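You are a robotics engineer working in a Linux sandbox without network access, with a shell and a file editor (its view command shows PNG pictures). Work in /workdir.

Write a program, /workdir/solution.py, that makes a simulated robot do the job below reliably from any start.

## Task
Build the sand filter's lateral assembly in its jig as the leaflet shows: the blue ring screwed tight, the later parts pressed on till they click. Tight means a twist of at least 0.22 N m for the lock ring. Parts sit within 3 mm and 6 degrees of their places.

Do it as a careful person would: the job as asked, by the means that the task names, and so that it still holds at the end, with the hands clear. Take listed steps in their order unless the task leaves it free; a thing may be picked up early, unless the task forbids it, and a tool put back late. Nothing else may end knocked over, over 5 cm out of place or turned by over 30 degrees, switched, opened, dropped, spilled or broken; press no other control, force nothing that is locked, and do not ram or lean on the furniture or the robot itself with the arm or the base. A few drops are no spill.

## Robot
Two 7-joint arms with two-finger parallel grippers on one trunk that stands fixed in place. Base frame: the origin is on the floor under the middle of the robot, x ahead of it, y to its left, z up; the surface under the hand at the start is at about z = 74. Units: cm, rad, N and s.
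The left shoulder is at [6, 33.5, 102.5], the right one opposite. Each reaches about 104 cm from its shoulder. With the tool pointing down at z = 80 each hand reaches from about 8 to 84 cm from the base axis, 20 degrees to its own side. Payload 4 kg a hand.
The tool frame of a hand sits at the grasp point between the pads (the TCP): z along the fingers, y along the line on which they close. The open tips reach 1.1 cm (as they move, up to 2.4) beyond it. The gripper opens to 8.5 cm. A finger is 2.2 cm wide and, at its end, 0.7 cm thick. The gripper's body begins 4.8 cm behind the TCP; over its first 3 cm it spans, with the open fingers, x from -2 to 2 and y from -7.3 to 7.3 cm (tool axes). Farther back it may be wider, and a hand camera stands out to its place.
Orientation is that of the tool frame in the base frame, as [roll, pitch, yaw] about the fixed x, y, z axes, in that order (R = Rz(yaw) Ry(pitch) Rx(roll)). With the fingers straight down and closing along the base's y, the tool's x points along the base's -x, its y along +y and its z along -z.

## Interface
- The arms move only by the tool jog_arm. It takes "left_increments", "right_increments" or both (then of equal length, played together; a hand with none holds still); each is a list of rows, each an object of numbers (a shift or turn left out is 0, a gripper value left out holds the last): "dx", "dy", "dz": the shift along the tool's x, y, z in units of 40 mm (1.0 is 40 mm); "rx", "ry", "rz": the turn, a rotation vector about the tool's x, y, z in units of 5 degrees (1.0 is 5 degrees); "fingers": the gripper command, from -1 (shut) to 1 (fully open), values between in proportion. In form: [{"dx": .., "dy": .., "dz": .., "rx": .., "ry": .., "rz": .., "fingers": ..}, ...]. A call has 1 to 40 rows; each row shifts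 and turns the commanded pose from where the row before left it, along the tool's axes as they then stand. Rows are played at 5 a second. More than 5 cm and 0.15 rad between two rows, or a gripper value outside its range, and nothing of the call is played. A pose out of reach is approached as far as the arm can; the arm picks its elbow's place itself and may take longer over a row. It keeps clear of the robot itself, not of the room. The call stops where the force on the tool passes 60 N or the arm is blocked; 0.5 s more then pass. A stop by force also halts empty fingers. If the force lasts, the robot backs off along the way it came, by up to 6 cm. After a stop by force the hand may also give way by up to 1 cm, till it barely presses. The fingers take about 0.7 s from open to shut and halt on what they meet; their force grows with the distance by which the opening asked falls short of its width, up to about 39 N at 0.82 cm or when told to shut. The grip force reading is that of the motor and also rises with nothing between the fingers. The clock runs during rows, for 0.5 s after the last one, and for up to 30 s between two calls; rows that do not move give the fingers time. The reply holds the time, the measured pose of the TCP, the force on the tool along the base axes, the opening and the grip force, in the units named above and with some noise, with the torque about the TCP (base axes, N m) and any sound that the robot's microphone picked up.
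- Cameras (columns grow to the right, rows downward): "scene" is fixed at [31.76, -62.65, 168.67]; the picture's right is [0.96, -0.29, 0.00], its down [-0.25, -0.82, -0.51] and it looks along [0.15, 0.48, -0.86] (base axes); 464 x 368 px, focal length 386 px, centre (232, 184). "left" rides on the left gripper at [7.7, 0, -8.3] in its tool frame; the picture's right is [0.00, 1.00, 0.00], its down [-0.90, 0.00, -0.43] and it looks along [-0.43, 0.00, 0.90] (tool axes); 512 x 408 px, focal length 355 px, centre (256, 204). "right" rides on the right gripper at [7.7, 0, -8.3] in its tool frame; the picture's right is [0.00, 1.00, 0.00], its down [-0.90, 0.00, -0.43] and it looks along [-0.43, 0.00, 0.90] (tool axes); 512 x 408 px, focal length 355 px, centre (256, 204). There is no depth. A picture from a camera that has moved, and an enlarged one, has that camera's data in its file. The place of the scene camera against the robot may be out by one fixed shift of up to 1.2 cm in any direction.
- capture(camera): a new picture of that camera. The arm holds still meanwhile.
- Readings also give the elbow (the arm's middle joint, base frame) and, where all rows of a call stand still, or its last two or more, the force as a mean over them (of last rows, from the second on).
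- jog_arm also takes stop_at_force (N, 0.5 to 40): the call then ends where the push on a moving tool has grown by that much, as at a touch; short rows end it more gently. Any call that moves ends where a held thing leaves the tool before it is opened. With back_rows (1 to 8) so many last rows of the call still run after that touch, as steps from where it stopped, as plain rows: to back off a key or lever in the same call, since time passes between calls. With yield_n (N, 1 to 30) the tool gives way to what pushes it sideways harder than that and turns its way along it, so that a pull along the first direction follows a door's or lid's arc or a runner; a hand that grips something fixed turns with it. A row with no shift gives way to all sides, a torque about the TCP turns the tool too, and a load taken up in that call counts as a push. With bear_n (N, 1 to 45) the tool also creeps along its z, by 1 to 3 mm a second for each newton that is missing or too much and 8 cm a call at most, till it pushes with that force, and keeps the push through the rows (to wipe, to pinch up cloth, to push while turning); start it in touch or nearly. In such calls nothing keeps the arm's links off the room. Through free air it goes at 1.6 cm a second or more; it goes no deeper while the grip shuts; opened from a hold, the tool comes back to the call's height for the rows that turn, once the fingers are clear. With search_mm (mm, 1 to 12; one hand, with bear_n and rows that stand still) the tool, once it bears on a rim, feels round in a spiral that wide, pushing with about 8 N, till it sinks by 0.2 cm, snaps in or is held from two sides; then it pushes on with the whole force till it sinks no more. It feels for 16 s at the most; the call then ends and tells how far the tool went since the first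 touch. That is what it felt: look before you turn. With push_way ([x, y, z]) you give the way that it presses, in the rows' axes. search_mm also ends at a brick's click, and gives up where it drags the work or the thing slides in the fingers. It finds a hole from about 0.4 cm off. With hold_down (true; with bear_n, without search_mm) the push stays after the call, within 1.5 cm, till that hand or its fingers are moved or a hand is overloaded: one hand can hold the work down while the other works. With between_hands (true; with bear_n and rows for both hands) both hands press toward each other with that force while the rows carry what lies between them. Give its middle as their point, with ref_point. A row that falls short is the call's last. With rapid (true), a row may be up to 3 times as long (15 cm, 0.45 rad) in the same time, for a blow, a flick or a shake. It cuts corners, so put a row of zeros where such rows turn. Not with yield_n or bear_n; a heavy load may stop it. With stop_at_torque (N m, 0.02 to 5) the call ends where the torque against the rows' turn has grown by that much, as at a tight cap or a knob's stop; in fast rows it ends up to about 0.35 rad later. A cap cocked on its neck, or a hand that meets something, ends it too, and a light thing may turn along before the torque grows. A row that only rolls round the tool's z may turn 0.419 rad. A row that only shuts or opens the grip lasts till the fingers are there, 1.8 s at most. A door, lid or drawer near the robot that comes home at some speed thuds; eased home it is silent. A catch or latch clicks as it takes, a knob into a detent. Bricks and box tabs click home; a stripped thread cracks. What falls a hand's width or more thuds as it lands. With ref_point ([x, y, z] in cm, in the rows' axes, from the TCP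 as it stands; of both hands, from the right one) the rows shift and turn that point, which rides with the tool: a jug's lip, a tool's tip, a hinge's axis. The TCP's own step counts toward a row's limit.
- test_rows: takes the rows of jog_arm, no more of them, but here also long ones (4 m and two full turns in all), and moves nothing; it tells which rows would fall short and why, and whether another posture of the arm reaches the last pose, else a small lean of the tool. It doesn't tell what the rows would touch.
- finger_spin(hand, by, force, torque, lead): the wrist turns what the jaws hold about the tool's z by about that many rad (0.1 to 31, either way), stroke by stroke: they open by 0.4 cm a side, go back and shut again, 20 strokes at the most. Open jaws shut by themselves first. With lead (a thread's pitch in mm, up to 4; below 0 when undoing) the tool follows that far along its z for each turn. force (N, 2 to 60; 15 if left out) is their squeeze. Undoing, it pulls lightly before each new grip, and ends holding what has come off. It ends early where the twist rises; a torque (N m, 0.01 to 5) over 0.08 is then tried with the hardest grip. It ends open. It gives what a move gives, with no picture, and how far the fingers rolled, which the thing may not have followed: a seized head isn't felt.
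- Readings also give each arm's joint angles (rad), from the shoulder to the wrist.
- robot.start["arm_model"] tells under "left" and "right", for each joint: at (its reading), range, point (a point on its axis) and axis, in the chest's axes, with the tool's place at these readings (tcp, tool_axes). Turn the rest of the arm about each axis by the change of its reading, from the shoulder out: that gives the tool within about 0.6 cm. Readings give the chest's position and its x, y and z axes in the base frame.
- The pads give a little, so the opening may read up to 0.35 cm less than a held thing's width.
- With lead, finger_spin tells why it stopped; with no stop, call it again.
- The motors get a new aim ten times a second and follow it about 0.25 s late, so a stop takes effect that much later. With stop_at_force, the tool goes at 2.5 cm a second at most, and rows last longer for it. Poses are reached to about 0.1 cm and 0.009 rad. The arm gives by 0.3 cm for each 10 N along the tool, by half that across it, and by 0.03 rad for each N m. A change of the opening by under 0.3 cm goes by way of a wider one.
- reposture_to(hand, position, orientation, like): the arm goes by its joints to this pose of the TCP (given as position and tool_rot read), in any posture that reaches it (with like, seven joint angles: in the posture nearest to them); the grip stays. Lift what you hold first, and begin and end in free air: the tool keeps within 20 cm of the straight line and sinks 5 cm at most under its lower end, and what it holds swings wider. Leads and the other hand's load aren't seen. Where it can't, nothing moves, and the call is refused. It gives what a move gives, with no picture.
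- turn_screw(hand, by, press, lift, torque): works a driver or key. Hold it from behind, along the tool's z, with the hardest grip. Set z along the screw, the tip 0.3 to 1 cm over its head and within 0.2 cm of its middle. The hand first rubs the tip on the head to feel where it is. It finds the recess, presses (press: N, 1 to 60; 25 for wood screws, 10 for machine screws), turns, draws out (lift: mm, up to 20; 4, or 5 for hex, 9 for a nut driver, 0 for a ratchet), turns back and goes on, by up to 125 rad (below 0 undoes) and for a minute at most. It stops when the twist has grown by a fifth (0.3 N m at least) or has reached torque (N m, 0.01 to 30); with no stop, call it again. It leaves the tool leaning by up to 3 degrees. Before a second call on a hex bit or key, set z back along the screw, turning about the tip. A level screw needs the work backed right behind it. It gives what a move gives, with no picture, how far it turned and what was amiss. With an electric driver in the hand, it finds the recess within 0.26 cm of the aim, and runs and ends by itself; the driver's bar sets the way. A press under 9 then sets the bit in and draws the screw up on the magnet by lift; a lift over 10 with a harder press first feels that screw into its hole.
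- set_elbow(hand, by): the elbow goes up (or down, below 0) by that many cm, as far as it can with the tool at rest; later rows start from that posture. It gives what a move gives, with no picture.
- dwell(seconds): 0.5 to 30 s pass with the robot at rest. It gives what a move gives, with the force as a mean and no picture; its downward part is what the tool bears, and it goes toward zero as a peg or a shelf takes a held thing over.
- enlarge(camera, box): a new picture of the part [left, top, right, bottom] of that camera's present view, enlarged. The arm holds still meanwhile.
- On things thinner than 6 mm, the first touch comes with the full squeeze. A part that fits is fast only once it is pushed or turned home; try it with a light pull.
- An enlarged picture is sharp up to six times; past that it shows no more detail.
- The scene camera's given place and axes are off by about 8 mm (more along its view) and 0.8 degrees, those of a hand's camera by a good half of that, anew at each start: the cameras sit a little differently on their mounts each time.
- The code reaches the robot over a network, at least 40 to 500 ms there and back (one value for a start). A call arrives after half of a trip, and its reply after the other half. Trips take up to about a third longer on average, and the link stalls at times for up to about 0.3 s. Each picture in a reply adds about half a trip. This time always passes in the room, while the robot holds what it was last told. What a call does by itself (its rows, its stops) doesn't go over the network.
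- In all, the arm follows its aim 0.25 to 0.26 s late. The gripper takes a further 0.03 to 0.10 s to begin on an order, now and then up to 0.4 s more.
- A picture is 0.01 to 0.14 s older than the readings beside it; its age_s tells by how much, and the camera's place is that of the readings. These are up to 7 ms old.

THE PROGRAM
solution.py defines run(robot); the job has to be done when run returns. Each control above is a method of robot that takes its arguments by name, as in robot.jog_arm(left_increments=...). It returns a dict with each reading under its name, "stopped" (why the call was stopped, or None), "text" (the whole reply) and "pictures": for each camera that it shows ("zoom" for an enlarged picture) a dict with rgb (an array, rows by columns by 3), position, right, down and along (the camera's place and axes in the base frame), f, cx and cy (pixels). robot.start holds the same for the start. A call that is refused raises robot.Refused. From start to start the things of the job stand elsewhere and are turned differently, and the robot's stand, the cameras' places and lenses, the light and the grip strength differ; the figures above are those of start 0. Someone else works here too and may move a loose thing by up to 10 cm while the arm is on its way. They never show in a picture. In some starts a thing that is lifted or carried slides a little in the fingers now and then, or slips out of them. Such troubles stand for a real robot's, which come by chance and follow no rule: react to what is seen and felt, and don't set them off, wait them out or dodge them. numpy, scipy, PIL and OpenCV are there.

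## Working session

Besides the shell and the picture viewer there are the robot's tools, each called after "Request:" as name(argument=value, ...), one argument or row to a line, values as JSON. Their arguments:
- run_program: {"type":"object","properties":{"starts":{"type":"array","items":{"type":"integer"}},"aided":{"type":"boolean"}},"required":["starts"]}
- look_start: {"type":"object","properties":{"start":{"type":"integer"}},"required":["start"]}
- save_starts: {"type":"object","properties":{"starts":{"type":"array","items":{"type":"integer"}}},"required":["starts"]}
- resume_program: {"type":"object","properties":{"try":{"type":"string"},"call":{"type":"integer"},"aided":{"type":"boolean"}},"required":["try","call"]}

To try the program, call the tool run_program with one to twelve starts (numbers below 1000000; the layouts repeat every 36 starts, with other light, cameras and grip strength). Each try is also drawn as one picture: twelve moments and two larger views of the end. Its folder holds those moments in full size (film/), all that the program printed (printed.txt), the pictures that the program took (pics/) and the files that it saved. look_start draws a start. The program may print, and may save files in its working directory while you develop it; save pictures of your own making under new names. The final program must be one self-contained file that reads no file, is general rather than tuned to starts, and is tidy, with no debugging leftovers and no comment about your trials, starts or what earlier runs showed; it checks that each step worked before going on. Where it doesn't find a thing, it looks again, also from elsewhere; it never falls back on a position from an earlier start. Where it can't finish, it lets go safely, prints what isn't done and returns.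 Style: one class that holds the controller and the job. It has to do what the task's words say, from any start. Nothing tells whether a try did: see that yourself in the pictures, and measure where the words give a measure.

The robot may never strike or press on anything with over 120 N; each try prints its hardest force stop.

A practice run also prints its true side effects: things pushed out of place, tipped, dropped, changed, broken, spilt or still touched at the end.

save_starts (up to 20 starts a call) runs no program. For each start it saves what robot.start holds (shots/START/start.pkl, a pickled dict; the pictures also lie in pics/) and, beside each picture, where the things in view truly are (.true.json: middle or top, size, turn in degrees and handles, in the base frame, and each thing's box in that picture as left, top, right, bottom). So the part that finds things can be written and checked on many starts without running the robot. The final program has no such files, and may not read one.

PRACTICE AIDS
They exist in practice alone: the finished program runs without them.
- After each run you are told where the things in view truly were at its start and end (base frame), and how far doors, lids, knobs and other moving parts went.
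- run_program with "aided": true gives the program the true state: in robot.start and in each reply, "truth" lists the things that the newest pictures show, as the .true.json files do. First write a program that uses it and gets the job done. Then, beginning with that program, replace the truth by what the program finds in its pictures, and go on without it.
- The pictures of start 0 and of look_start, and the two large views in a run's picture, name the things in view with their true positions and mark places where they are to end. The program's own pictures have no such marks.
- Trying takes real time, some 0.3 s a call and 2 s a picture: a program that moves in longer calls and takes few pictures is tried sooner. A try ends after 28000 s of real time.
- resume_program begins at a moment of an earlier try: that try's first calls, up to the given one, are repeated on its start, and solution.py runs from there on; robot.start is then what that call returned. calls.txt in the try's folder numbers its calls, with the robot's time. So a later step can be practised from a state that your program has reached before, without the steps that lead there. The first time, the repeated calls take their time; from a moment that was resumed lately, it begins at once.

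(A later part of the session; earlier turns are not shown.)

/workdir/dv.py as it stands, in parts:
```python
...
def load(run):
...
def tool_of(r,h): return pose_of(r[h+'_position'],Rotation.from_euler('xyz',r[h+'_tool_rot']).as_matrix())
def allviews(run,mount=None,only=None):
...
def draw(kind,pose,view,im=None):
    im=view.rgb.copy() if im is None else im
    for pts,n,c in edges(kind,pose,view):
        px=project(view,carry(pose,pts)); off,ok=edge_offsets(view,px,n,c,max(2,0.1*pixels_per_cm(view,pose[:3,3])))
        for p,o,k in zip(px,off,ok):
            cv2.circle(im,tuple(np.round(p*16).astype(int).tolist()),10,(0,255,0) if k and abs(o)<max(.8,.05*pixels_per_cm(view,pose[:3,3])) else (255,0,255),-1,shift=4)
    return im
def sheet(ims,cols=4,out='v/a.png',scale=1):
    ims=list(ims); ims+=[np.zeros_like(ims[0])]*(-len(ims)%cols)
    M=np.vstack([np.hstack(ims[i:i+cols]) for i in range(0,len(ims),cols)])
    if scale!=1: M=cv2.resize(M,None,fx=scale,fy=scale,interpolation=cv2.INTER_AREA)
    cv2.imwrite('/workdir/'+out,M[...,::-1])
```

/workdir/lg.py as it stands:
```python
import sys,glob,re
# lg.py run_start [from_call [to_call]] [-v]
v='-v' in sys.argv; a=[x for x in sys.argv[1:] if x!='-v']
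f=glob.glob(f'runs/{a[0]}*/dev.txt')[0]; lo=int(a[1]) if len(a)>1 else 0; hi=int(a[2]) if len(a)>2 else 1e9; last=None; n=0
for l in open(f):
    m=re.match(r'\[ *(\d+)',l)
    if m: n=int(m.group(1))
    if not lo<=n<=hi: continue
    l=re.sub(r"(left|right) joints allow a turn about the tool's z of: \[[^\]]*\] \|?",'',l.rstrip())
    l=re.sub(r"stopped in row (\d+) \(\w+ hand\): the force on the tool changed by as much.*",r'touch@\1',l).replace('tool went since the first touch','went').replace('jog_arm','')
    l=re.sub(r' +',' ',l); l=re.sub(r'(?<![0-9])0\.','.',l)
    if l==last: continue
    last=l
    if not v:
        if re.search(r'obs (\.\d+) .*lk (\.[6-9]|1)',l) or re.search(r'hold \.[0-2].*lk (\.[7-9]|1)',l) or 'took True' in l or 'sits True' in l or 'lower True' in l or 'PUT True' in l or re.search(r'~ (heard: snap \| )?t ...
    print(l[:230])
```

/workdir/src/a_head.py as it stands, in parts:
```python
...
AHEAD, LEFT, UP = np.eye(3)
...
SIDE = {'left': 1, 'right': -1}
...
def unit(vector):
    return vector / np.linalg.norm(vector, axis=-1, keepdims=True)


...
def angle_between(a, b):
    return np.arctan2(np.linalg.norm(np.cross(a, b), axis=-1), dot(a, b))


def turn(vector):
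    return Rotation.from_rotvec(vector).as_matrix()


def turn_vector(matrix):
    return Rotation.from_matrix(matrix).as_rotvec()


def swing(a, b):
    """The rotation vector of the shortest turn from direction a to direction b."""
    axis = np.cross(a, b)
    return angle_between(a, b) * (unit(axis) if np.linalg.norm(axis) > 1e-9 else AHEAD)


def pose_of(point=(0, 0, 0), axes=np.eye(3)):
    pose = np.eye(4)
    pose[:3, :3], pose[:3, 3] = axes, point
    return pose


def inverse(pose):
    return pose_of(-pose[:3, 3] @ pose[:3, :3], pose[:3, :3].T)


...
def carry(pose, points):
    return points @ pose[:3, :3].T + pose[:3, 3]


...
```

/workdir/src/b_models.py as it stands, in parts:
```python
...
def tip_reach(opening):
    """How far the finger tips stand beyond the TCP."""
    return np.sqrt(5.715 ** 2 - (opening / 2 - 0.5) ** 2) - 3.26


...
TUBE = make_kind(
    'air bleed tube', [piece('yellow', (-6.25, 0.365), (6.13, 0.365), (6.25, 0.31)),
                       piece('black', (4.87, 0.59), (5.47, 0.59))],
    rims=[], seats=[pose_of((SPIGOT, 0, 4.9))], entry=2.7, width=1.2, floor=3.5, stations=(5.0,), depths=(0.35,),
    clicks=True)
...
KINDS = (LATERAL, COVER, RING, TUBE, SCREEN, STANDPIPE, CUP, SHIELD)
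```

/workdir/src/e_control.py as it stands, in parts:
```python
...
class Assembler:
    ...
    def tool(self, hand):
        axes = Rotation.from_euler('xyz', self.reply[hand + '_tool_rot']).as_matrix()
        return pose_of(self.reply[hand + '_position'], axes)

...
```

```bash
cd /workdir && cat > t15.py <<'EOF'
from dv import *
def chain(run,lo,hi):
    d,L=load(run); prev=L[0][3]; C={h:tool_of(prev,h) for h in SIDE}
    for n,name,kw,r in L[1:]:
        if name=='jog_arm':
            for h in SIDE:
                rows=kw.get(h+'_increments')
                if not rows: continue
                T=T0=C[h]
                for q in rows: T=T@pose_of(np.array([q['dx'],q['dy'],q['dz']])*4,turn(np.radians(np.array([q['rx'],q['ry'],q['rz']])*5)))
                M=tool_of(r,h); e=M[:3,3]-T[:3,3]; a=turn_vector(M[:3,:3]@T[:3,:3].T)
                reset='now the measured' in r['text'] or 'out of reach' in r['text'] or r['stopped']
                C[h]=M if reset else T
                if lo<=n<=hi: print(n,h[0],len(rows),(T[:3,3]-T0[:3,3]).round(2),'e',e.round(2),(a*1000).round(),'RESET' if reset else '',(np.array(r[h+'_joint angles'])-prev[h+'_joint angles']).round(3))
        if 'left_position' in r: prev=r
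chain(sys.argv[1],int(sys.argv[2]),int(sys.argv[3]))
EOF
python3 t15.py 018_start4 102 140
```

```text
102 l 13 [5.87 8.65 0.14] e [-0.04 -0.06 -0.16] [-5. -3.  1.]  [-0.688  0.139  0.056 -0.165 -0.915 -0.106  1.355]
104 l 11 [ -2.92 -21.01  -0.12] e [-0.03 -0.03 -0.09] [-5. -2. -0.]  [ 1.136 -0.041  0.196  0.022  0.904  0.096 -1.252]
106 l 34 [-22.75 -31.1  -27.12] e [-0.11 -0.21  0.03] [-3.  1.  2.]  [ 0.39   0.579 -0.285  0.018  0.002 -0.339  0.693]
108 l 2 [-0.01  0.16  0.11] e [-0.05 -0.23  0.05] [ 0. -1.  1.]  [-0.009 -0.012  0.002  0.021  0.003 -0.024 -0.009]
110 l 13 [ 0.   -0.41 -4.45] e [-0.01  0.03 -0.07] [ 2. -2.  1.]  [ 0.028  0.07   0.056  0.029  0.049 -0.109 -0.033]
111 l 6 [0.01 0.43 4.48] e [ 0.25 -0.17 -0.02] [ 2. -2.  3.]  [-0.037 -0.072 -0.051 -0.024 -0.057  0.095  0.049]
112 l 30 [16.02 39.28  0.47] e [ 0.09 -0.15 -0.12] [-4. -2.  0.]  [-0.342 -0.283  0.859  0.372 -0.746 -0.187 -1.778]
114 l 2 [-0.15  0.05  0.13] e [ 0.02 -0.07 -0.07] [-2. -3. -5.]  [ 0.011 -0.007  0.008  0.008  0.009 -0.002 -0.011]
116 l 13 [-0.04  0.12 -4.42] e [ 0.12 -0.06 -0.07] [-7. -0.  2.]  [-0.021  0.098 -0.022  0.028 -0.037 -0.126  0.025]
118 l 2 [0. 0. 0.] e [ 0.13 -0.08 -0.1 ] [ 1. -3.  3.]  [ 0.012  0.002  0.008  0.002  0.006 -0.003 -0.011]
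119 l 7 [ 0.01 -0.01  3.  ] e [ 0.14 -0.06 -0.22] [ 1. -3.  3.]  [ 0.019 -0.065  0.025 -0.017  0.017  0.084 -0.012]
120 l 15 [ -4.05 -34.66   3.49] e [ 0.15 -0.21 -0.04] [-2. -2. -4.]  [ 0.531  0.189 -0.173 -0.596  0.11   0.384 -0.204]
122 l 2 [ 0.05 -0.01 -0.05] e [ 0.02 -0.17 -0.06] [-6. -0. -2.]  [ 0.001  0.     0.     0.006  0.    -0.004 -0.002]
123 l 25 [ 0.03  0.03 -5.85] e [ 0.2  -0.06  0.41] [-7.  0.  0.] RESET [-0.003  0.08   0.004  0.04  -0.009 -0.119  0.012]
124 l 2 [0. 0. 0.] e [0.01 0.   0.  ] [0. 0. 0.]  [0. 0. 0. 0. 0. 0. 0.]
125 l 7 [0.   0.01 4.5 ] e [-0.05  0.03  0.12] [0. 0. 0.]  [ 0.005 -0.072  0.007 -0.032  0.     0.102 -0.002]
127 l 26 [-4.94 36.46 -1.21] e [-0.09 -0.01  0.  ] [-1.  2.  2.]  [-1.285 -0.193 -0.751  0.725  0.491 -0.25   2.863]
129 l 13 [-0.62 -0.14 -4.43] e [0.15 0.01 0.04] [ 0.  1. -1.]  [ 0.088  0.09   0.107  0.045  0.101 -0.141 -0.079]
131 l 2 [0. 0. 0.] e [0.15 0.02 0.06] [ 0.  1. -1.]  [0.    0.    0.    0.    0.    0.001 0.   ]
132 l 7 [-0. -0.  3.] e [0.09 0.03 0.01] [ 0.  1. -1.]  [-0.058 -0.066 -0.074 -0.019 -0.07   0.089  0.054]
133 l 12 [ 12.78 -18.46   3.58] e [-0.06 -0.05 -0.03] [ 1. -1.  1.]  [ 0.428  0.18  -0.077 -0.538  0.133  0.315  0.115]
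135 l 2 [ 0.06  0.05 -0.04] e [-0.   -0.02 -0.04] [-1.  2. -1.]  [-0.002  0.002  0.    -0.001  0.     0.     0.002]
136 l 25 [ 0.01  0.   -5.84] e [0.03 0.06 0.45] [-4.  1. -2.] RESET [ 0.031  0.08   0.067  0.042  0.064 -0.119 -0.047]
137 l 2 [0. 0. 0.] e [0.   0.   0.01] [0. 0. 0.]  [0.002 0.    0.    0.    0.    0.    0.   ]
138 l 7 [0.   0.02 4.5 ] e [0.04 0.12 0.03] [0. 0. 0.]  [-0.031 -0.072 -0.051 -0.032 -0.061  0.096  0.049]
140 l 39 [-10.34  46.87  30.92] e [-0.12 -0.03 -0.01] [ 0.  0. -3.]  [-0.871 -0.595  0.505 -0.309 -0.567  0.674 -0.96 ]
```

```bash
cd /workdir && for s in 2 10 11 17; do echo == $s; python3 lg.py 018_start$s | grep -v -E "cal |stock|inspect .* True|fingers rolled|TAKE lateral" | cut -c1-190; done
```

```text
== 2
[ 0 0] SURVEY
[178 438] TAKE standpipe right (59.76,-15.93,84.75) cost 4.7 tilt 0/0 -> (-6.68,24.23,4.99)
[218 541] TAKE hub cover left (73.92,18.20,74.90) cost .9 tilt 10/10 -> (.00,.00,1.20)
[232 578] TAKE lock ring left (67.39,32.38,74.74) cost .5 tilt 1/0 -> (.00,.00,3.80)
[255 721] TIGHTEN True
[255 721] TAKE air bleed tube right (73.68,-29.40,82.18) cost .9 tilt 10/10 -> (3.70,.00,4.90)
[273 756] TAKE bleed screen right (66.20,-49.52,75.31) cost 1.3 tilt 10/10 -> (3.70,.00,11.70)
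[286 784] TAKE standpipe right (66.40,-29.76,83.51) cost .3 tilt 0/0 -> (.00,.00,9.20)
[299 810] ~ search the right went: [.02, .03, -.16] | heard: snap | stopped in row 2 (right hand): it sank and bears again, or is held from two sides; the commanded pose is now the m
[302 816] TAKE diffuser cup right (74.34,-47.58,76.51) cost .7 tilt 10/10 -> (.00,.00,19.20)
[315 844] TAKE sand shield left (67.53,41.27,75.48) cost 1.3 tilt 10/10 -> (.00,.00,22.50)
== 10
[ 0 0] SURVEY
[ 82 247] obs None (57.15,53.10,75.38) lk .00 err(6.15,7.00,.18)
[ 82 247] FIND_AGAIN lateral (57.15,53.10,75.38)
[ 86 257] took False w 8.51
[188 493] TAKE hub cover left (67.25,23.96,74.89) cost .7 tilt 0/0 -> (.00,.00,1.20)
[202 531] TAKE lock ring left (69.40,42.77,74.77) cost .4 tilt 1/0 -> (.00,.00,3.80)
[227 682] TIGHTEN True
[227 682] TAKE air bleed tube right (71.02,-21.85,82.08) cost .8 tilt 2/0 -> (3.70,.00,4.90)
[236 708] hold .31 (.02,.02,5.84) (.02,.00,-1.00) lk .89 err(-.10,.23,.10)
[247 724] TAKE bleed screen right (51.03,-12.48,75.36) cost 2.0 tilt 20/20 -> (3.70,.00,11.70)
[262 752] TAKE standpipe right (84.86,-37.86,75.52) cost 14.7 tilt 15/90 -> (.00,.00,9.20)
[279 796] TAKE diffuser cup right (62.71,-32.82,76.52) cost .5 tilt 0/0 -> (.00,.00,19.20)
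[293 832] TAKE sand shield left (41.40,48.68,75.49) cost 1.2 tilt 0/0 -> (.00,.00,22.50)
== 11
[ 0 0] SURVEY
[177 471] TAKE hub cover left (75.23,15.98,74.87) cost 3.2 tilt 10/10 -> (.00,.00,1.20)
[194 518] TAKE lock ring left (63.52,31.28,74.80) cost .4 tilt 1/0 -> (.00,.00,3.80)
[217 664] TIGHTEN True
[217 664] TAKE air bleed tube right (74.01,-23.07,82.15) cost .9 tilt 10/10 -> (3.70,.00,4.90)
[224 682] obs None (73.94,-23.01,82.21) lk .40 err(-.06,-.01,.21)
[225 685] took False w 2.56
[225 685] TAKE air bleed tube right (73.94,-23.01,82.21) cost 1.0 tilt 18/20 -> (3.70,.00,4.90)
[237 706] hold .34 (1.06,.00,6.29) (-.30,.00,-.95) lk .91 err(.14,.02,-.02)
[244 719] TAKE standpipe right (78.85,-25.71,83.53) cost 7.1 tilt 20/20 -> (-10.15,37.23,4.98)
[254 743] hold .21 (-2.46,.00,9.99) (.32,.01,-.95) lk .67 err(.12,-.10,-.01)
[256 746] hold .06 (-2.44,.03,9.96) (.32,.01,-.95) lk .67 err(.11,-.08,.09)
[261 756] TAKE bleed screen right (88.66,-27.15,75.36) cost 6.6 tilt 30/30 -> (3.70,.00,11.70)
[276 792] TAKE standpipe right (69.62,-42.66,83.59) cost .5 tilt 0/0 -> (.00,.00,9.20)
[291 826] TAKE diffuser cup right (81.26,-43.12,76.50) cost 1.3 tilt 20/20 -> (.00,.00,19.20)
[295 838] took False w 6.89
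[295 838] TAKE diffuser cup right (81.24,-43.14,76.53) cost 1.4 tilt 20/20 -> (.00,.00,19.20)
[310 871] TAKE sand shield left (52.39,43.56,75.44) cost 1.8 tilt 10/10 -> (.00,.00,22.50)
== 17
[ 0 0] SURVEY
[198 533] TAKE hub cover left (64.66,28.06,74.95) cost 1.7 tilt 0/0 -> (.00,.00,1.20)
[215 579] TAKE lock ring left (69.44,41.66,74.79) cost .4 tilt 2/0 -> (.00,.00,3.80)
[240 726] TIGHTEN True
[240 726] TAKE air bleed tube right (62.45,-13.29,82.05) cost .7 tilt 3/0 -> (3.70,.00,4.90)
[255 758] hold .34 (-.22,.09,5.92) (.05,-.00,-1.00) lk .95 err(-.04,.17,.05)
[262 770] TAKE bleed screen right (69.81,-16.65,75.36) cost 1.3 tilt 10/10 -> (3.70,.00,11.70)
[275 800] TAKE standpipe right (69.23,9.55,83.48) cost 1.1 tilt 20/20 -> (.00,.00,9.20)
[290 832] ~ search the right went: [.05, -.02, -.16] | heard: snap | stopped in row 2 (right hand): it sank and bears again, or is held from two sides; the commanded pose is now the
[293 838] TAKE diffuser cup right (44.78,-28.37,76.48) cost .6 tilt 0/0 -> (.00,.00,19.20)
[306 870] TAKE sand shield left (45.11,50.03,75.43) cost 1.0 tilt 0/0 -> (.00,.00,22.50)
```

```bash
cd /workdir && for s in 1 5 7 14; do echo == $s; python3 lg.py 018_start$s 0 208| grep -v -E "cal |stock|inspect .* True|fingers rolled|TAKE lateral" | cut -c1-190; done; echo == 8;  python3 lg.py 018_start8 0 330| grep -v -E "cal |inspect .* True|fingers rolled|TAKE lateral" | cut -c1-190
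```

```text
== 1
[ 0 0] SURVEY
[ 47 133] inspect sand shield False was .80 (49.33,43.95,73.95) (-.00,-.01,-1.00) lk .51 .51 .51 err(-.07,.05,-1.45)
[ 67 227] obs None (37.93,-3.13,75.44) lk .28 err(1.43,3.57,.24)
[ 67 227] FIND_AGAIN lateral (37.93,-3.13,75.44)
[ 75 248] inspect sand shield False was .63 (49.03,44.01,74.83) (.72,.04,-.69) lk .25 .20 .19 err(-.37,.11,-.57)
[ 75 248] took False w 8.52
[192 535] TAKE hub cover left (70.76,23.46,74.94) cost 2.5 tilt 0/0 -> (.00,.00,1.20)
[208 579] TAKE lock ring left (80.99,42.05,74.69) cost 1.4 tilt 19/20 -> (.00,.00,3.80)
== 5
[ 0 0] SURVEY
[ 76 216] ~ search the left went: [.2, .23, -.01]
[118 329] hold .45 (-1.52,-.00,1.73) (-1.00,-.00,.07) lk .81 err(-.01,.05,.03)
[181 468] TAKE hub cover left (62.47,23.56,74.89) cost 1.6 tilt 0/0 -> (.00,.00,1.20)
[190 494] hold .79 (-.39,.10,2.47) (-.04,-.01,-1.00) lk .89 err(-.10,.07,-.04)
[195 500] ~ search the left went: [-.16, -.33, -.04]
[195 520] lower False (-.01,-.35,1.44)
[197 523] hold 2.02 (-.07,.12,2.43) (-.35,-.03,-.93) lk .51 err(-.14,-.01,-.09)
[199 526] hold .71 (-.14,.08,2.34) (-.44,-.00,-.90) lk .95 err(-.09,.08,-.06)
[204 531] ~ search the left went: [-.27, -.38, -.07]
[204 548] lower False (-.23,-.31,3.10)
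[206 551] hold .39 (-.12,.09,2.35) (-.49,-.00,-.87) lk .96 err(-.01,.09,-.03)
== 7
[ 0 0] SURVEY
[106 306] took False w 3.92
[136 376] ~ search the right went: [.11, .3, -.07]
[171 472] TAKE standpipe right (60.90,-22.89,83.55) cost 9.4 tilt 10/10 -> (-22.79,37.18,4.97)
[202 553] TAKE hub cover left (66.02,22.05,74.93) cost 1.2 tilt 10/10 -> (.00,.00,1.20)
== 14
[ 0 0] SURVEY
[183 487] ~ stopped in row 9 (left hand): the held thing left the tool; the commanded pose is now the measured one
[183 489] TRAVEL SHORT (55.97,10.92,83.48) (63.55,-1.83,84.39) [.305, .775, -.178, 1.428, .138, .948, -1.597]
[183 489] FIND_AGAIN lateral (55.96,10.88,81.78)
[187 500] PUT False
[202 538] TAKE hub cover left (68.26,22.80,74.95) cost 1.9 tilt 0/0 -> (.00,.00,1.20)
== 8
[ 0 0] SURVEY
[ 61 174] inspect bleed screen False was .44 (37.44,72.66,75.30) (.26,.32,.91) lk .41 .40 .39
[ 71 225] UNTANGLE [1.189, .546, -.726, 1.056, .836, 1.508, -.637] ow: [14.71, -13.34, 138.67] | right hand out of reach, approached as far as the arm can: row 24 (row 24: the arm would meet
[ 74 242] UNTANGLE [1.545, .464, -.017, 1.04, .436, 1.386, -.414] bow: [6.84, -14.46, 140.15] | right hand out of reach, approached as far as the arm can: row 26 (row 26: the arm would meet 
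[ 76 252] TRAVEL SHORT (45.45,-6.72,121.96) (19.57,24.59,109.88) [.48, .475, -.255, .686, .124, 1.995, 2.485]
[ 79 259] stock shie(46,52,75.4) cup(56,-29,76.5) stan(62,-7,78.0) tube(71,-12,82.2) ring(36,53,74.7) cove(61,36,74.9) late(32,-23,75.5) late(44,35,76.4) late(44,-12,76.2) late(63,56,75.5) l
[127 378] ~ search the left went: [.23, .11, -.02] | stopped in row 2 (left hand): it sank and bears again, or is held from two sides; the commanded pose is now the measured one
[149 432] ~ stopped in row 7 (left hand): the held thing left the tool; the commanded pose is now the measured one
[149 434] FIND_AGAIN lateral (49.11,-16.87,79.41)
[153 444] stock shie(46,52,75.4) cup(56,-29,76.5) stan(62,-7,78.0) tube(71,-12,82.2) ring(36,53,74.7) cove(61,36,74.9) late(44,35,76.4) late(54,-17,76.1) late(49,34,76.3) late(49,-17,76.2)
[153 444] PUT False
[159 465] FIND_AGAIN lateral (49.03,-16.76,79.18)
[163 474] stock shie(46,52,75.4) cup(56,-29,76.5) stan(62,-7,78.0) tube(71,-12,82.2) ring(36,53,74.7) cove(61,36,74.9) late(44,35,76.4) late(54,-17,76.1) late(49,34,76.3) late(49,-16,76.2)
[163 474] PUT False
[167 492] took False w 3.95
[175 509] ~ stopped in row 7 (left hand): the held thing left the tool; the commanded pose is now the measured one
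[175 512] FIND_AGAIN lateral (49.19,-16.12,79.45)
[179 523] stock shie(46,52,75.4) cup(56,-29,76.5) stan(62,-7,78.0) tube(71,-12,82.2) ring(36,53,74.7) cove(61,36,74.9) late(44,35,76.4) late(54,-17,76.1) late(49,34,76.3) late(57,12,79.3)
[179 523] PUT False
[181 537] obs None (57.28,11.68,79.34) lk .26 err(-1.22,-1.72,2.24)
[181 537] FIND_AGAIN lateral (57.28,11.68,79.34)
[185 546] stock shie(46,52,75.4) cup(56,-29,76.5) stan(62,-7,78.0) tube(71,-12,82.2) ring(36,53,74.7) cove(61,36,74.9) late(44,35,76.4) late(54,-17,76.1) late(49,34,76.3) late(49,-17,75.6)
[185 546] took False w 8.54
[195 575] hold .79 (1.44,-.08,1.54) (1.00,-.00,.05) lk .90 err(-.02,.08,.13)
[233 665] ~ search the right went: [.01, .19, -.02]
[252 727] TAKE hub cover left (60.90,36.20,74.92) cost 1.4 tilt 0/0 -> (.00,.00,1.20)
[258 740] ~ stopped in row 7 (left hand): the held thing left the tool; the commanded pose is now the measured one
[258 743] FIND_AGAIN hub cover (60.93,36.00,77.92)
[266 762] inspect bleed screen False was .58 (37.34,72.55,75.12) (-.46,.62,.63) lk .40 .40 .38
[270 776] stock shie(46,52,75.4) cup(56,-29,76.5) stan(62,-7,78.0) tube(71,-12,82.2) ring(36,53,74.7) cove(61,36,74.9)
[270 776] PUT False
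[270 776] TAKE hub cover left (60.75,36.12,74.91) cost 1.4 tilt 0/0 -> (.00,.00,1.20)
[283 809] TAKE lock ring left (35.93,53.12,74.75) cost .7 tilt 8/10 -> (.00,.00,3.80)
[308 954] TIGHTEN True
[308 954] TAKE air bleed tube right (71.34,-11.75,82.20) cost .9 tilt 10/10 -> (3.70,.00,4.90)
[326 987] ~ search the right went: [-.07, -.06, -.24]
[326 1004] lower False (.04,-.04,2.61)
[328 1008] hold 1.56 (.03,-.06,6.05) (.03,-.01,-1.00) lk .82 err(.07,.72,-.17)
[330 1009] hold 1.84 (-.61,-.03,5.54) (.20,-.01,-.98) lk .72 err(-.01,-.03,.26)
```

```bash
cd /workdir && sed -i "s/runs\/{a\[0\]}\*\/dev.txt/runs\/{a[0]}\/dev.txt/" lg.py && python3 lg.py 018_start8 138 200 -v | grep -v stock | cut -c1-170; python3 lg.py 018_start8 252 258 -v| cut -c1-170;  python3 lg.py 018_start8 318 350 -v| grep -v stock | cut -c1-170; python3 lg.py 018_start14 170 202 -v | cut -c1-250
```

```text
[138 410] hold .08 (.12,.05,1.93) (1.00,-.00,-.00) lk .97 err(-.11,-.06,.19)
[140 412] ~ touch@24
[140 417] lower True (.00,.08,.13)
[143 421] obs .09 (45.67,.70,77.32) lk .93 .93 err(-.13,-.00,.12)
[143 421] sits True (-.02,.10,.18) .4
[143 421] PUT True
[143 421] TAKE lateral left (49.07,-16.78,76.12) cost 3.4 tilt 15/0 -> (-3.72,-8.99,-1.35)
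[145 427] obs .11 (49.08,-16.84,76.21) lk .99 .99 err(-.12,-.04,.11)
[147 430] obs .06 (49.09,-16.88,76.25) lk .97 .91 err(-.11,-.08,.15)
[149 432] ~ stopped in row 7 (left hand): the held thing left the tool; the commanded pose is now the measured one
[149 434] took True w .0
[149 434] FIND_AGAIN lateral (49.11,-16.87,79.41)
[153 444] PUT False
[153 444] TAKE lateral left (49.00,-16.75,76.18) cost 3.3 tilt 8/0 -> (-3.72,-8.99,-1.35)
[155 457] obs .13 (49.01,-16.86,76.23) lk .97 .97 err(-.09,-.06,.13)
[157 461] obs .04 (49.03,-16.89,76.24) lk .97 .96 err(-.07,-.09,.14)
[159 465] took True w .32
[159 465] FIND_AGAIN lateral (49.03,-16.76,79.18)
[163 474] PUT False
[163 474] TAKE lateral left (49.06,-16.19,76.23) cost 3.2 tilt 15/0 -> (-3.72,-8.99,-1.35)
[165 486] obs .14 (49.04,-16.30,76.29) lk .98 .98 err(-.06,.00,.09)
[167 492] took False w 3.95
[167 492] TAKE lateral left (49.04,-16.30,76.29) cost 3.7 tilt 8/0 -> (8.99,-3.72,-1.35)
[169 502] obs .21 (49.06,-16.18,76.37) lk .99 .99 err(-.04,.12,.17)
[171 503] obs .09 (49.03,-16.17,76.42) lk .99 .99 err(-.07,.13,.22)
[173 507] obs .09 (49.04,-16.19,76.37) lk .96 .91 err(-.06,.11,.17)
[175 509] ~ stopped in row 7 (left hand): the held thing left the tool; the commanded pose is now the measured one
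[175 512] took True w .0
[175 512] FIND_AGAIN lateral (49.19,-16.12,79.45)
[179 523] PUT False
[179 523] TAKE lateral left (57.28,11.68,79.34) cost 1.8 tilt 8/15 -> (-3.72,-8.99,-1.35)
[181 537] obs None (57.28,11.68,79.34) lk .26 err(-1.22,-1.72,2.24)
[181 537] FIND_AGAIN lateral (57.28,11.68,79.34)
[185 546] took False w 8.54
[185 546] TAKE lateral left (48.95,-16.51,75.57) cost 3.9 tilt 1/0 -> (-3.72,-8.99,-1.35)
[187 560] obs .65 (49.22,-15.94,75.61) lk .66 .66 err(.02,.06,-.59)
[189 562] obs .05 (49.22,-15.97,75.62) lk .65 .65 err(.02,.03,-.58)
[191 565] obs .57 (49.16,-16.01,75.93) lk .76 .76 err(-.04,-.01,-.27)
[193 569] took True w 2.53
[195 575] hold .79 (1.44,-.08,1.54) (1.00,-.00,.05) lk .90 err(-.02,.08,.13)
[197 577] hold .02 (1.43,-.08,1.53) (1.00,-.00,.05) lk .91 err(-.01,.14,.13)
[199 578] ~ touch@25
[199 584] lower True (-.07,-.02,.13)
[252 727] obs .06 (53.25,.59,77.27) lk .95 .95 err(-.05,-.01,.17)
[252 727] sits True (.12,-.01,.13) .2
[252 727] PUT True
[252 727] TAKE hub cover left (60.90,36.20,74.92) cost 1.4 tilt 0/0 -> (.00,.00,1.20)
[254 734] obs .09 (60.95,36.14,74.94) lk .88 .88 err(-.05,.04,.04)
[256 738] obs .05 (60.99,36.15,74.93) lk .88 .88 err(-.01,.05,.03)
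[258 740] ~ stopped in row 7 (left hand): the held thing left the tool; the commanded pose is now the measured one
[258 743] took True w .0
[258 743] FIND_AGAIN hub cover (60.93,36.00,77.92)
[319 979] hold .25 (-.60,-.07,5.87) (.18,-.01,-.98) lk .76 err(-.12,-.01,.13)
[321 981] hold .19 (-.51,-.03,5.71) (.19,-.01,-.98) lk .82 err(-.02,.02,.35)
[323 982] hold .09 (-.48,-.07,5.78) (.19,-.01,-.98) lk .77 err(-.09,.09,.27)
[325 984] ~ touch@11
[326 987] ~ search the right went: [-.07, -.06, -.24]
[326 1004] lower False (.04,-.04,2.61)
[328 1008] hold 1.56 (.03,-.06,6.05) (.03,-.01,-1.00) lk .82 err(.07,.72,-.17)
[330 1009] hold 1.84 (-.61,-.03,5.54) (.20,-.01,-.98) lk .72 err(-.01,-.03,.26)
[332 1012] hold .14 (-.51,-.03,5.56) (.19,-.01,-.98) lk .79 err(-.01,.08,.23)
[334 1013] hold .34 (-.44,-.02,5.71) (.16,-.01,-.99) lk .78 err(.02,.18,.07)
[336 1015] ~ heard: snap | touch@23
[336 1020] lower True (-.05,.01,.17)
[339 1024] obs .21 (45.75,9.62,83.55) lk .87 .80 err(-.05,.22,.15)
[339 1024] sits True (.04,.04,.16) 1.3
[339 1024] PUT True
[339 1024] SURVEY
[343 1037] UNTANGLE [3.07, -.513, 1.717, 1.216, .808, 1.798, -.728] ] | right_gripper_width: 2.53 | right_grasp_force: .0 | right_joint angles: [.07, .236, .915, 1.349, -
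[171 451] ~ touch@25
[171 457] lower True (.01,-.05,.09)
[174 460] obs .08 (50.85,3.38,77.28) lk .94 .94 err(.05,.08,.18)
[174 460] sits True (.05,-.00,.14) .1
[174 460] PUT True
[174 460] TAKE lateral left (50.97,19.95,76.14) cost 1.6 tilt 2/0 -> (-8.99,-3.72,-1.35)
[178 479] obs .14 (50.97,19.96,76.12) lk .99 .99 err(.07,-.04,.02)
[180 483] obs .03 (50.98,19.97,76.13) lk .92 .92 err(.08,-.03,.03)
[182 487] took True w 2.55
[183 487] ~ stopped in row 9 (left hand): the held thing left the tool; the commanded pose is now the measured one
[183 489] TRAVEL SHORT (55.97,10.92,83.48) (63.55,-1.83,84.39) [.305, .775, -.178, 1.428, .138, .948, -1.597]
[183 489] FIND_AGAIN lateral (55.96,10.88,81.78)
[187 500] stock shie(59,40,75.4) cup(63,-43,76.5) stan(55,-47,75.8) scre(75,-37,75.4) tube(79,-23,82.3) ring(69,43,74.6) cove(68,23,74.9) late(51,16,76.3)
[187 500] PUT False
[187 500] TAKE lateral left (50.92,15.52,76.27) cost 1.2 tilt 1/0 -> (-8.99,-3.72,-1.35)
[189 513] obs .12 (50.94,15.58,76.21) lk .97 .97 err(.04,-.02,.01)
[191 517] obs .03 (50.94,15.59,76.21) lk .94 .94 err(.04,-.01,.01)
[193 521] took True w 2.49
[195 526] hold .25 (.08,.10,1.75) (1.00,-.01,-.00) lk .93 err(.15,-.01,.04)
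[197 527] hold .08 (.05,.07,1.71) (1.00,-.01,.00) lk .92 err(.09,-.05,-.01)
[199 529] ~ touch@25
[199 535] lower True (-.03,-.08,.10)
[202 538] obs .07 (63.51,-1.97,77.26) lk .95 .95 err(.11,-.07,.06)
[202 538] sits True (-.02,-.13,.12) .4
[202 538] PUT True
[202 538] TAKE hub cover left (68.26,22.80,74.95) cost 1.9 tilt 0/0 -> (.00,.00,1.20)
```

```bash
cd /workdir && cat > t16.py <<'EOF'
from dv import *
# depth of the tips past the true axis at each lateral grip, and whether it was lost
import re
for run in sys.argv[1:]:
    d,L=load(run); truth=None; out=[]
    for i,(n,name,kw,r) in enumerate(L):
        if r.get('truth'): truth=r['truth']
        for h in SIDE:
            rows=kw.get(h+'_increments')
            if rows and rows[0].get('fingers',1)<=-0.99 and 2.2<r[h+'_gripper_width']<2.8:
                T=tool_of(r,h); t=min((t for t in truth if 'slotted' in t['name']),key=lambda t:np.linalg.norm(t['centre']-T[:3,3]))
                tip=carry(T,np.array([0,0,tip_reach(2.6)])); nxt=[e[3] for e in L[i+1:i+3] if 'left_position' in e[3]]
                lost=any(x[h+'_gripper_width']<1.2 for x in nxt)
                out.append(f"{t['centre'][2]-tip[2]:.2f}/{np.degrees(angle_between(T[:3,2],-UP)):.0f}/{r[h+'_grasp_force']:.0f}"+('LOST' if lost else ''))
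    print(run,' '.join(out))
EOF
python3 t16.py 018_start{1,2,4,5,7,8,9,10,11,14,15,17}; python3 - <<'EOF'
from dv import *
V=allviews('018_start8',only={147,157,173,191,256,339,328,330})
print([v.n for v in V]); sheet([v.rgb for v in V],4,scale=0.6)
EOF
```

```text
018_start1 0.18/8/21 0.63/1/21 0.47/8/21 0.64/1/21 0.47/10/21 0.55/1/21 0.43/1/21 0.29/14/21
018_start2 0.57/0/31 0.46/2/30 0.43/8/31 0.40/7/31 0.72/0/31 0.54/7/31 0.28/15/31 -0.06/21/31
018_start4 0.56/2/44 0.53/8/44 0.58/1/44 0.59/1/44 0.55/1/44 0.27/5/44 0.34/16/44 -0.11/15/44
018_start5 0.41/16/39 0.44/2/39 0.24/14/38 0.40/1/39 0.51/8/39 0.54/1/39 0.33/15/39 0.69/1/39
018_start7 0.32/1/20 0.38/1/20 0.27/15/20 0.60/1/20 0.31/16/20 0.55/1/20 0.23/8/20 0.11/17/20
018_start8 0.64/6/36 0.47/1/36 0.46/0/36 0.31/15/36 0.20/15/36LOST 0.18/8/36LOST 0.14/8/36LOST 0.89/1/36 0.13/31/36 0.04/20/36 0.39/0/36
018_start9 0.73/2/22 0.63/5/22 0.40/1/22 0.43/1/22 0.19/8/22 0.31/15/22 0.36/17/22 0.39/1/22
018_start10 0.37/1/38 0.44/2/38 0.49/1/38 0.46/10/38 0.44/2/38 0.59/8/38 0.35/14/38 -0.07/31/38
018_start11 0.62/1/20 0.52/12/20 0.38/2/20 0.38/8/20 0.58/1/20 0.58/1/20 0.52/8/19 0.20/16/20
018_start14 0.17/15/35 0.09/15/35 0.60/1/36 0.66/8/35 0.64/1/35 0.52/1/34 0.63/1/35 0.63/1/35LOST 0.64/0/35
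018_start15 0.48/1/26 0.50/2/25 0.68/1/26 0.55/9/26 0.53/7/26 0.71/7/25 0.37/1/26 0.20/15/26
018_start17 0.59/1/24 0.50/1/24 0.59/2/24 0.53/2/24 0.50/2/24 0.18/15/24 0.23/16/23 -0.31/8/24
[147, 157, 173, 191, 256, 328, 330, 339]
```

View /workdir/v/a.png

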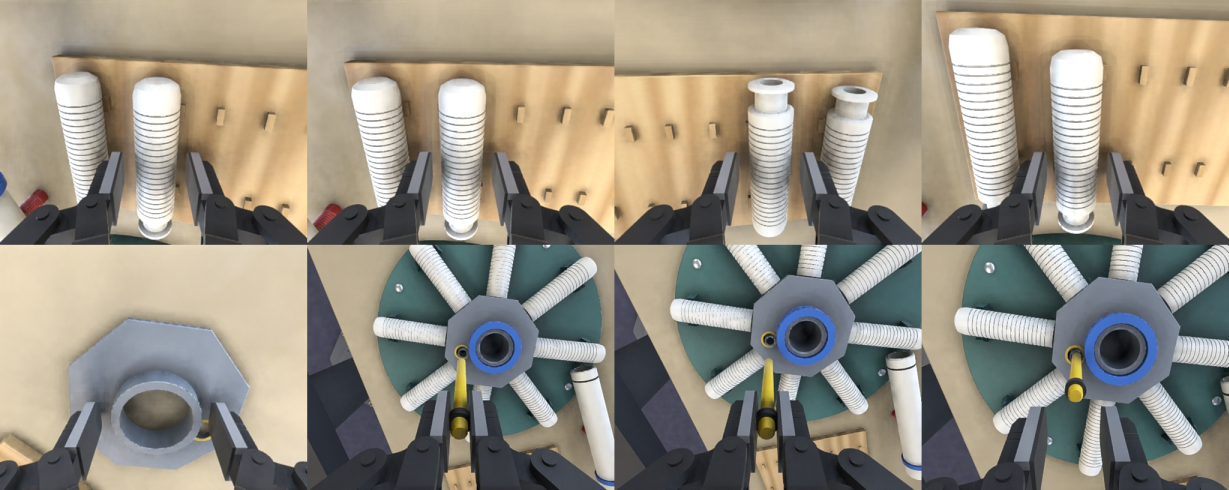

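```bash
cd /workdir && cat > t17.py <<'EOF'
from dv import *
import re
K={k.name:k for k in KINDS}
KEY={'lateral':'slotted','hub cover':'cover','lock ring':'lock ring','air bleed tube':'bleed tube','bleed screen':'screen','standpipe':'standpipe','diffuser cup':'cup','sand shield':'shield'}
def holds(run,kindname):
    """(view, logged hold, truth centre, first?) for each in-hand measure"""
    cal=pickle.load(open(f'runs/{run}/cal.pkl','rb')); cur=None; ev={}; first=False
    for l in open(f'runs/{run}/dev.txt'):
        m=re.match(r'\[ *(\d+) +\d+\] TAKE (.*) (left|right) ',l)
        if m: cur=m.group(2); first=True
        m=re.match(r'\[ *(\d+) +\d+\] +hold \S+ \((.*?)\) \((.*?)\)',l)
        if m and cur==kindname: ev[int(m.group(1))]=(eval(m.group(2)),eval(m.group(3)),first); first=False
    out=[]
    for v in allviews(run,cal['mount'],only=set(ev)) if ev else []:
        c,a,f=ev[v.n]; H=pose_of(c,turn(swing(UP,unit(np.array(a)))))
        T=[t for t in v.truth or [] if KEY[kindname] in t['name'] and 'board' not in t['name']]
        p=v.tool@H; t=min(T,key=lambda t:np.linalg.norm(t['centre']-p[:3,3])) if T else None
        out.append((v,H,t,f))
    return out
if __name__=='__main__':
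    ims=[]
    for run in sys.argv[1:]:
        for v,H,t,f in holds(run,'air bleed tube'):
            tc=carry(inverse(v.tool),np.array(t['centre'])) if t else np.zeros(3)
            print(run,v.n,H[:3,3],H[:3,2].round(2),'true',tc.round(2),t and t['tilt'],'err',(H[:3,3]-tc).round(2))
            im=draw(TUBE,v.tool@H,v); ims.append(cv2.resize(im[150:,166:346],None,fx=1.2,fy=1.2))
    sheet(ims[:24],6)
EOF
python3 t17.py 018_start{2,8,10,11,15,17}
```

```text
018_start2 266 [-0.76  0.08  6.27] [ 0.19 -0.01 -0.98] true [-0.81  0.03  6.18] 0 err [0.05 0.05 0.09]
018_start2 268 [-0.73  0.06  6.27] [ 0.19 -0.01 -0.98] true [-0.78  0.05  6.17] 0 err [0.05 0.01 0.1 ]
018_start8 319 [-0.6  -0.07  5.87] [ 0.18 -0.01 -0.98] true [-0.59  0.04  6.  ] 3 err [-0.01 -0.11 -0.13]
018_start8 321 [-0.51 -0.03  5.71] [ 0.19 -0.01 -0.98] true [-0.59 -0.01  6.05] 2 err [ 0.08 -0.02 -0.34]
018_start8 323 [-0.48 -0.07  5.78] [ 0.19 -0.01 -0.98] true [-0.6   0.05  6.02] 2 err [ 0.12 -0.12 -0.24]
018_start8 328 [ 0.03 -0.06  6.05] [ 0.03 -0.01 -1.  ] true [-0.64  0.06  5.75] 2 err [ 0.67 -0.12  0.3 ]
018_start8 330 [-0.61 -0.03  5.54] [ 0.2  -0.01 -0.98] true [-0.59 -0.03  5.79] 7 err [-0.02 -0.   -0.25]
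018_start8 332 [-0.51 -0.03  5.56] [ 0.19 -0.01 -0.98] true [-0.63  0.    5.77] 3 err [ 0.12 -0.03 -0.21]
018_start8 334 [-0.44 -0.02  5.71] [ 0.16 -0.01 -0.99] true [-0.64  0.01  5.75] 3 err [ 0.2  -0.03 -0.04]
018_start10 236 [0.02 0.02 5.84] [ 0.02  0.   -1.  ] true [-0.21 -0.07  5.94] 3 err [ 0.23  0.09 -0.1 ]
018_start10 238 [-0.05  0.03  5.82] [ 0.03 -0.   -1.  ] true [-0.21 -0.05  5.97] 1 err [ 0.16  0.08 -0.15]
018_start10 240 [-0.11  0.03  5.79] [ 0.05  0.   -1.  ] true [-0.13 -0.08  5.95] 1 err [ 0.02  0.11 -0.16]
018_start10 242 [-0.1   0.    5.78] [ 0.05  0.   -1.  ] true [-0.11 -0.03  5.94] 0 err [ 0.01  0.03 -0.16]
018_start11 235 [1.2  0.01 6.28] [-0.33  0.   -0.94] true [ 1.1  -0.04  6.28] 3 err [ 0.1   0.05 -0.  ]
018_start11 237 [1.06 0.   6.29] [-0.3   0.   -0.95] true [ 1.17 -0.06  6.23] 2 err [-0.11  0.06  0.06]
018_start11 239 [1.04 0.02 6.31] [-0.3   0.   -0.95] true [ 1.16 -0.07  6.26] 0 err [-0.12  0.09  0.05]
018_start15 244 [-0.61 -0.    5.8 ] [ 0.2  -0.01 -0.98] true [-0.43  0.06  6.14] 2 err [-0.18 -0.06 -0.34]
018_start15 246 [-0.56  0.01  5.73] [ 0.21 -0.01 -0.98] true [-0.44  0.08  6.08] 3 err [-0.12 -0.07 -0.35]
018_start15 251 [-0.81 -0.05  5.57] [ 0.23 -0.   -0.97] true [-0.45 -0.05  5.79] 3 err [-0.36 -0.   -0.22]
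018_start15 253 [-0.41 -0.1   5.75] [ 0.14  0.01 -0.99] true [-0.49 -0.03  5.86] 5 err [ 0.08 -0.07 -0.11]
018_start15 255 [-0.46 -0.13  5.83] [ 0.15  0.01 -0.99] true [-0.47 -0.06  5.86] 1 err [ 0.01 -0.07 -0.03]
018_start15 257 [-0.51 -0.06  5.82] [ 0.15  0.   -0.99] true [-0.42 -0.02  5.86] 0 err [-0.09 -0.04 -0.04]
018_start17 251 [-0.13  0.05  6.02] [ 0.01  0.   -1.  ] true [-0.35 -0.06  5.98] 3 err [0.22 0.11 0.04]
018_start17 253 [-0.06  0.03  5.94] [ 0.03 -0.   -1.  ] true [-0.29 -0.06  6.03] 2 err [ 0.23  0.09 -0.09]
018_start17 255 [-0.22  0.09  5.92] [ 0.05 -0.   -1.  ] true [-0.36 -0.    5.96] 1 err [ 0.14  0.09 -0.04]
018_start17 257 [-0.24  0.04  5.96] [ 0.04 -0.   -1.  ] true [-0.34 -0.02  6.02] 1 err [ 0.1   0.06 -0.06]
```

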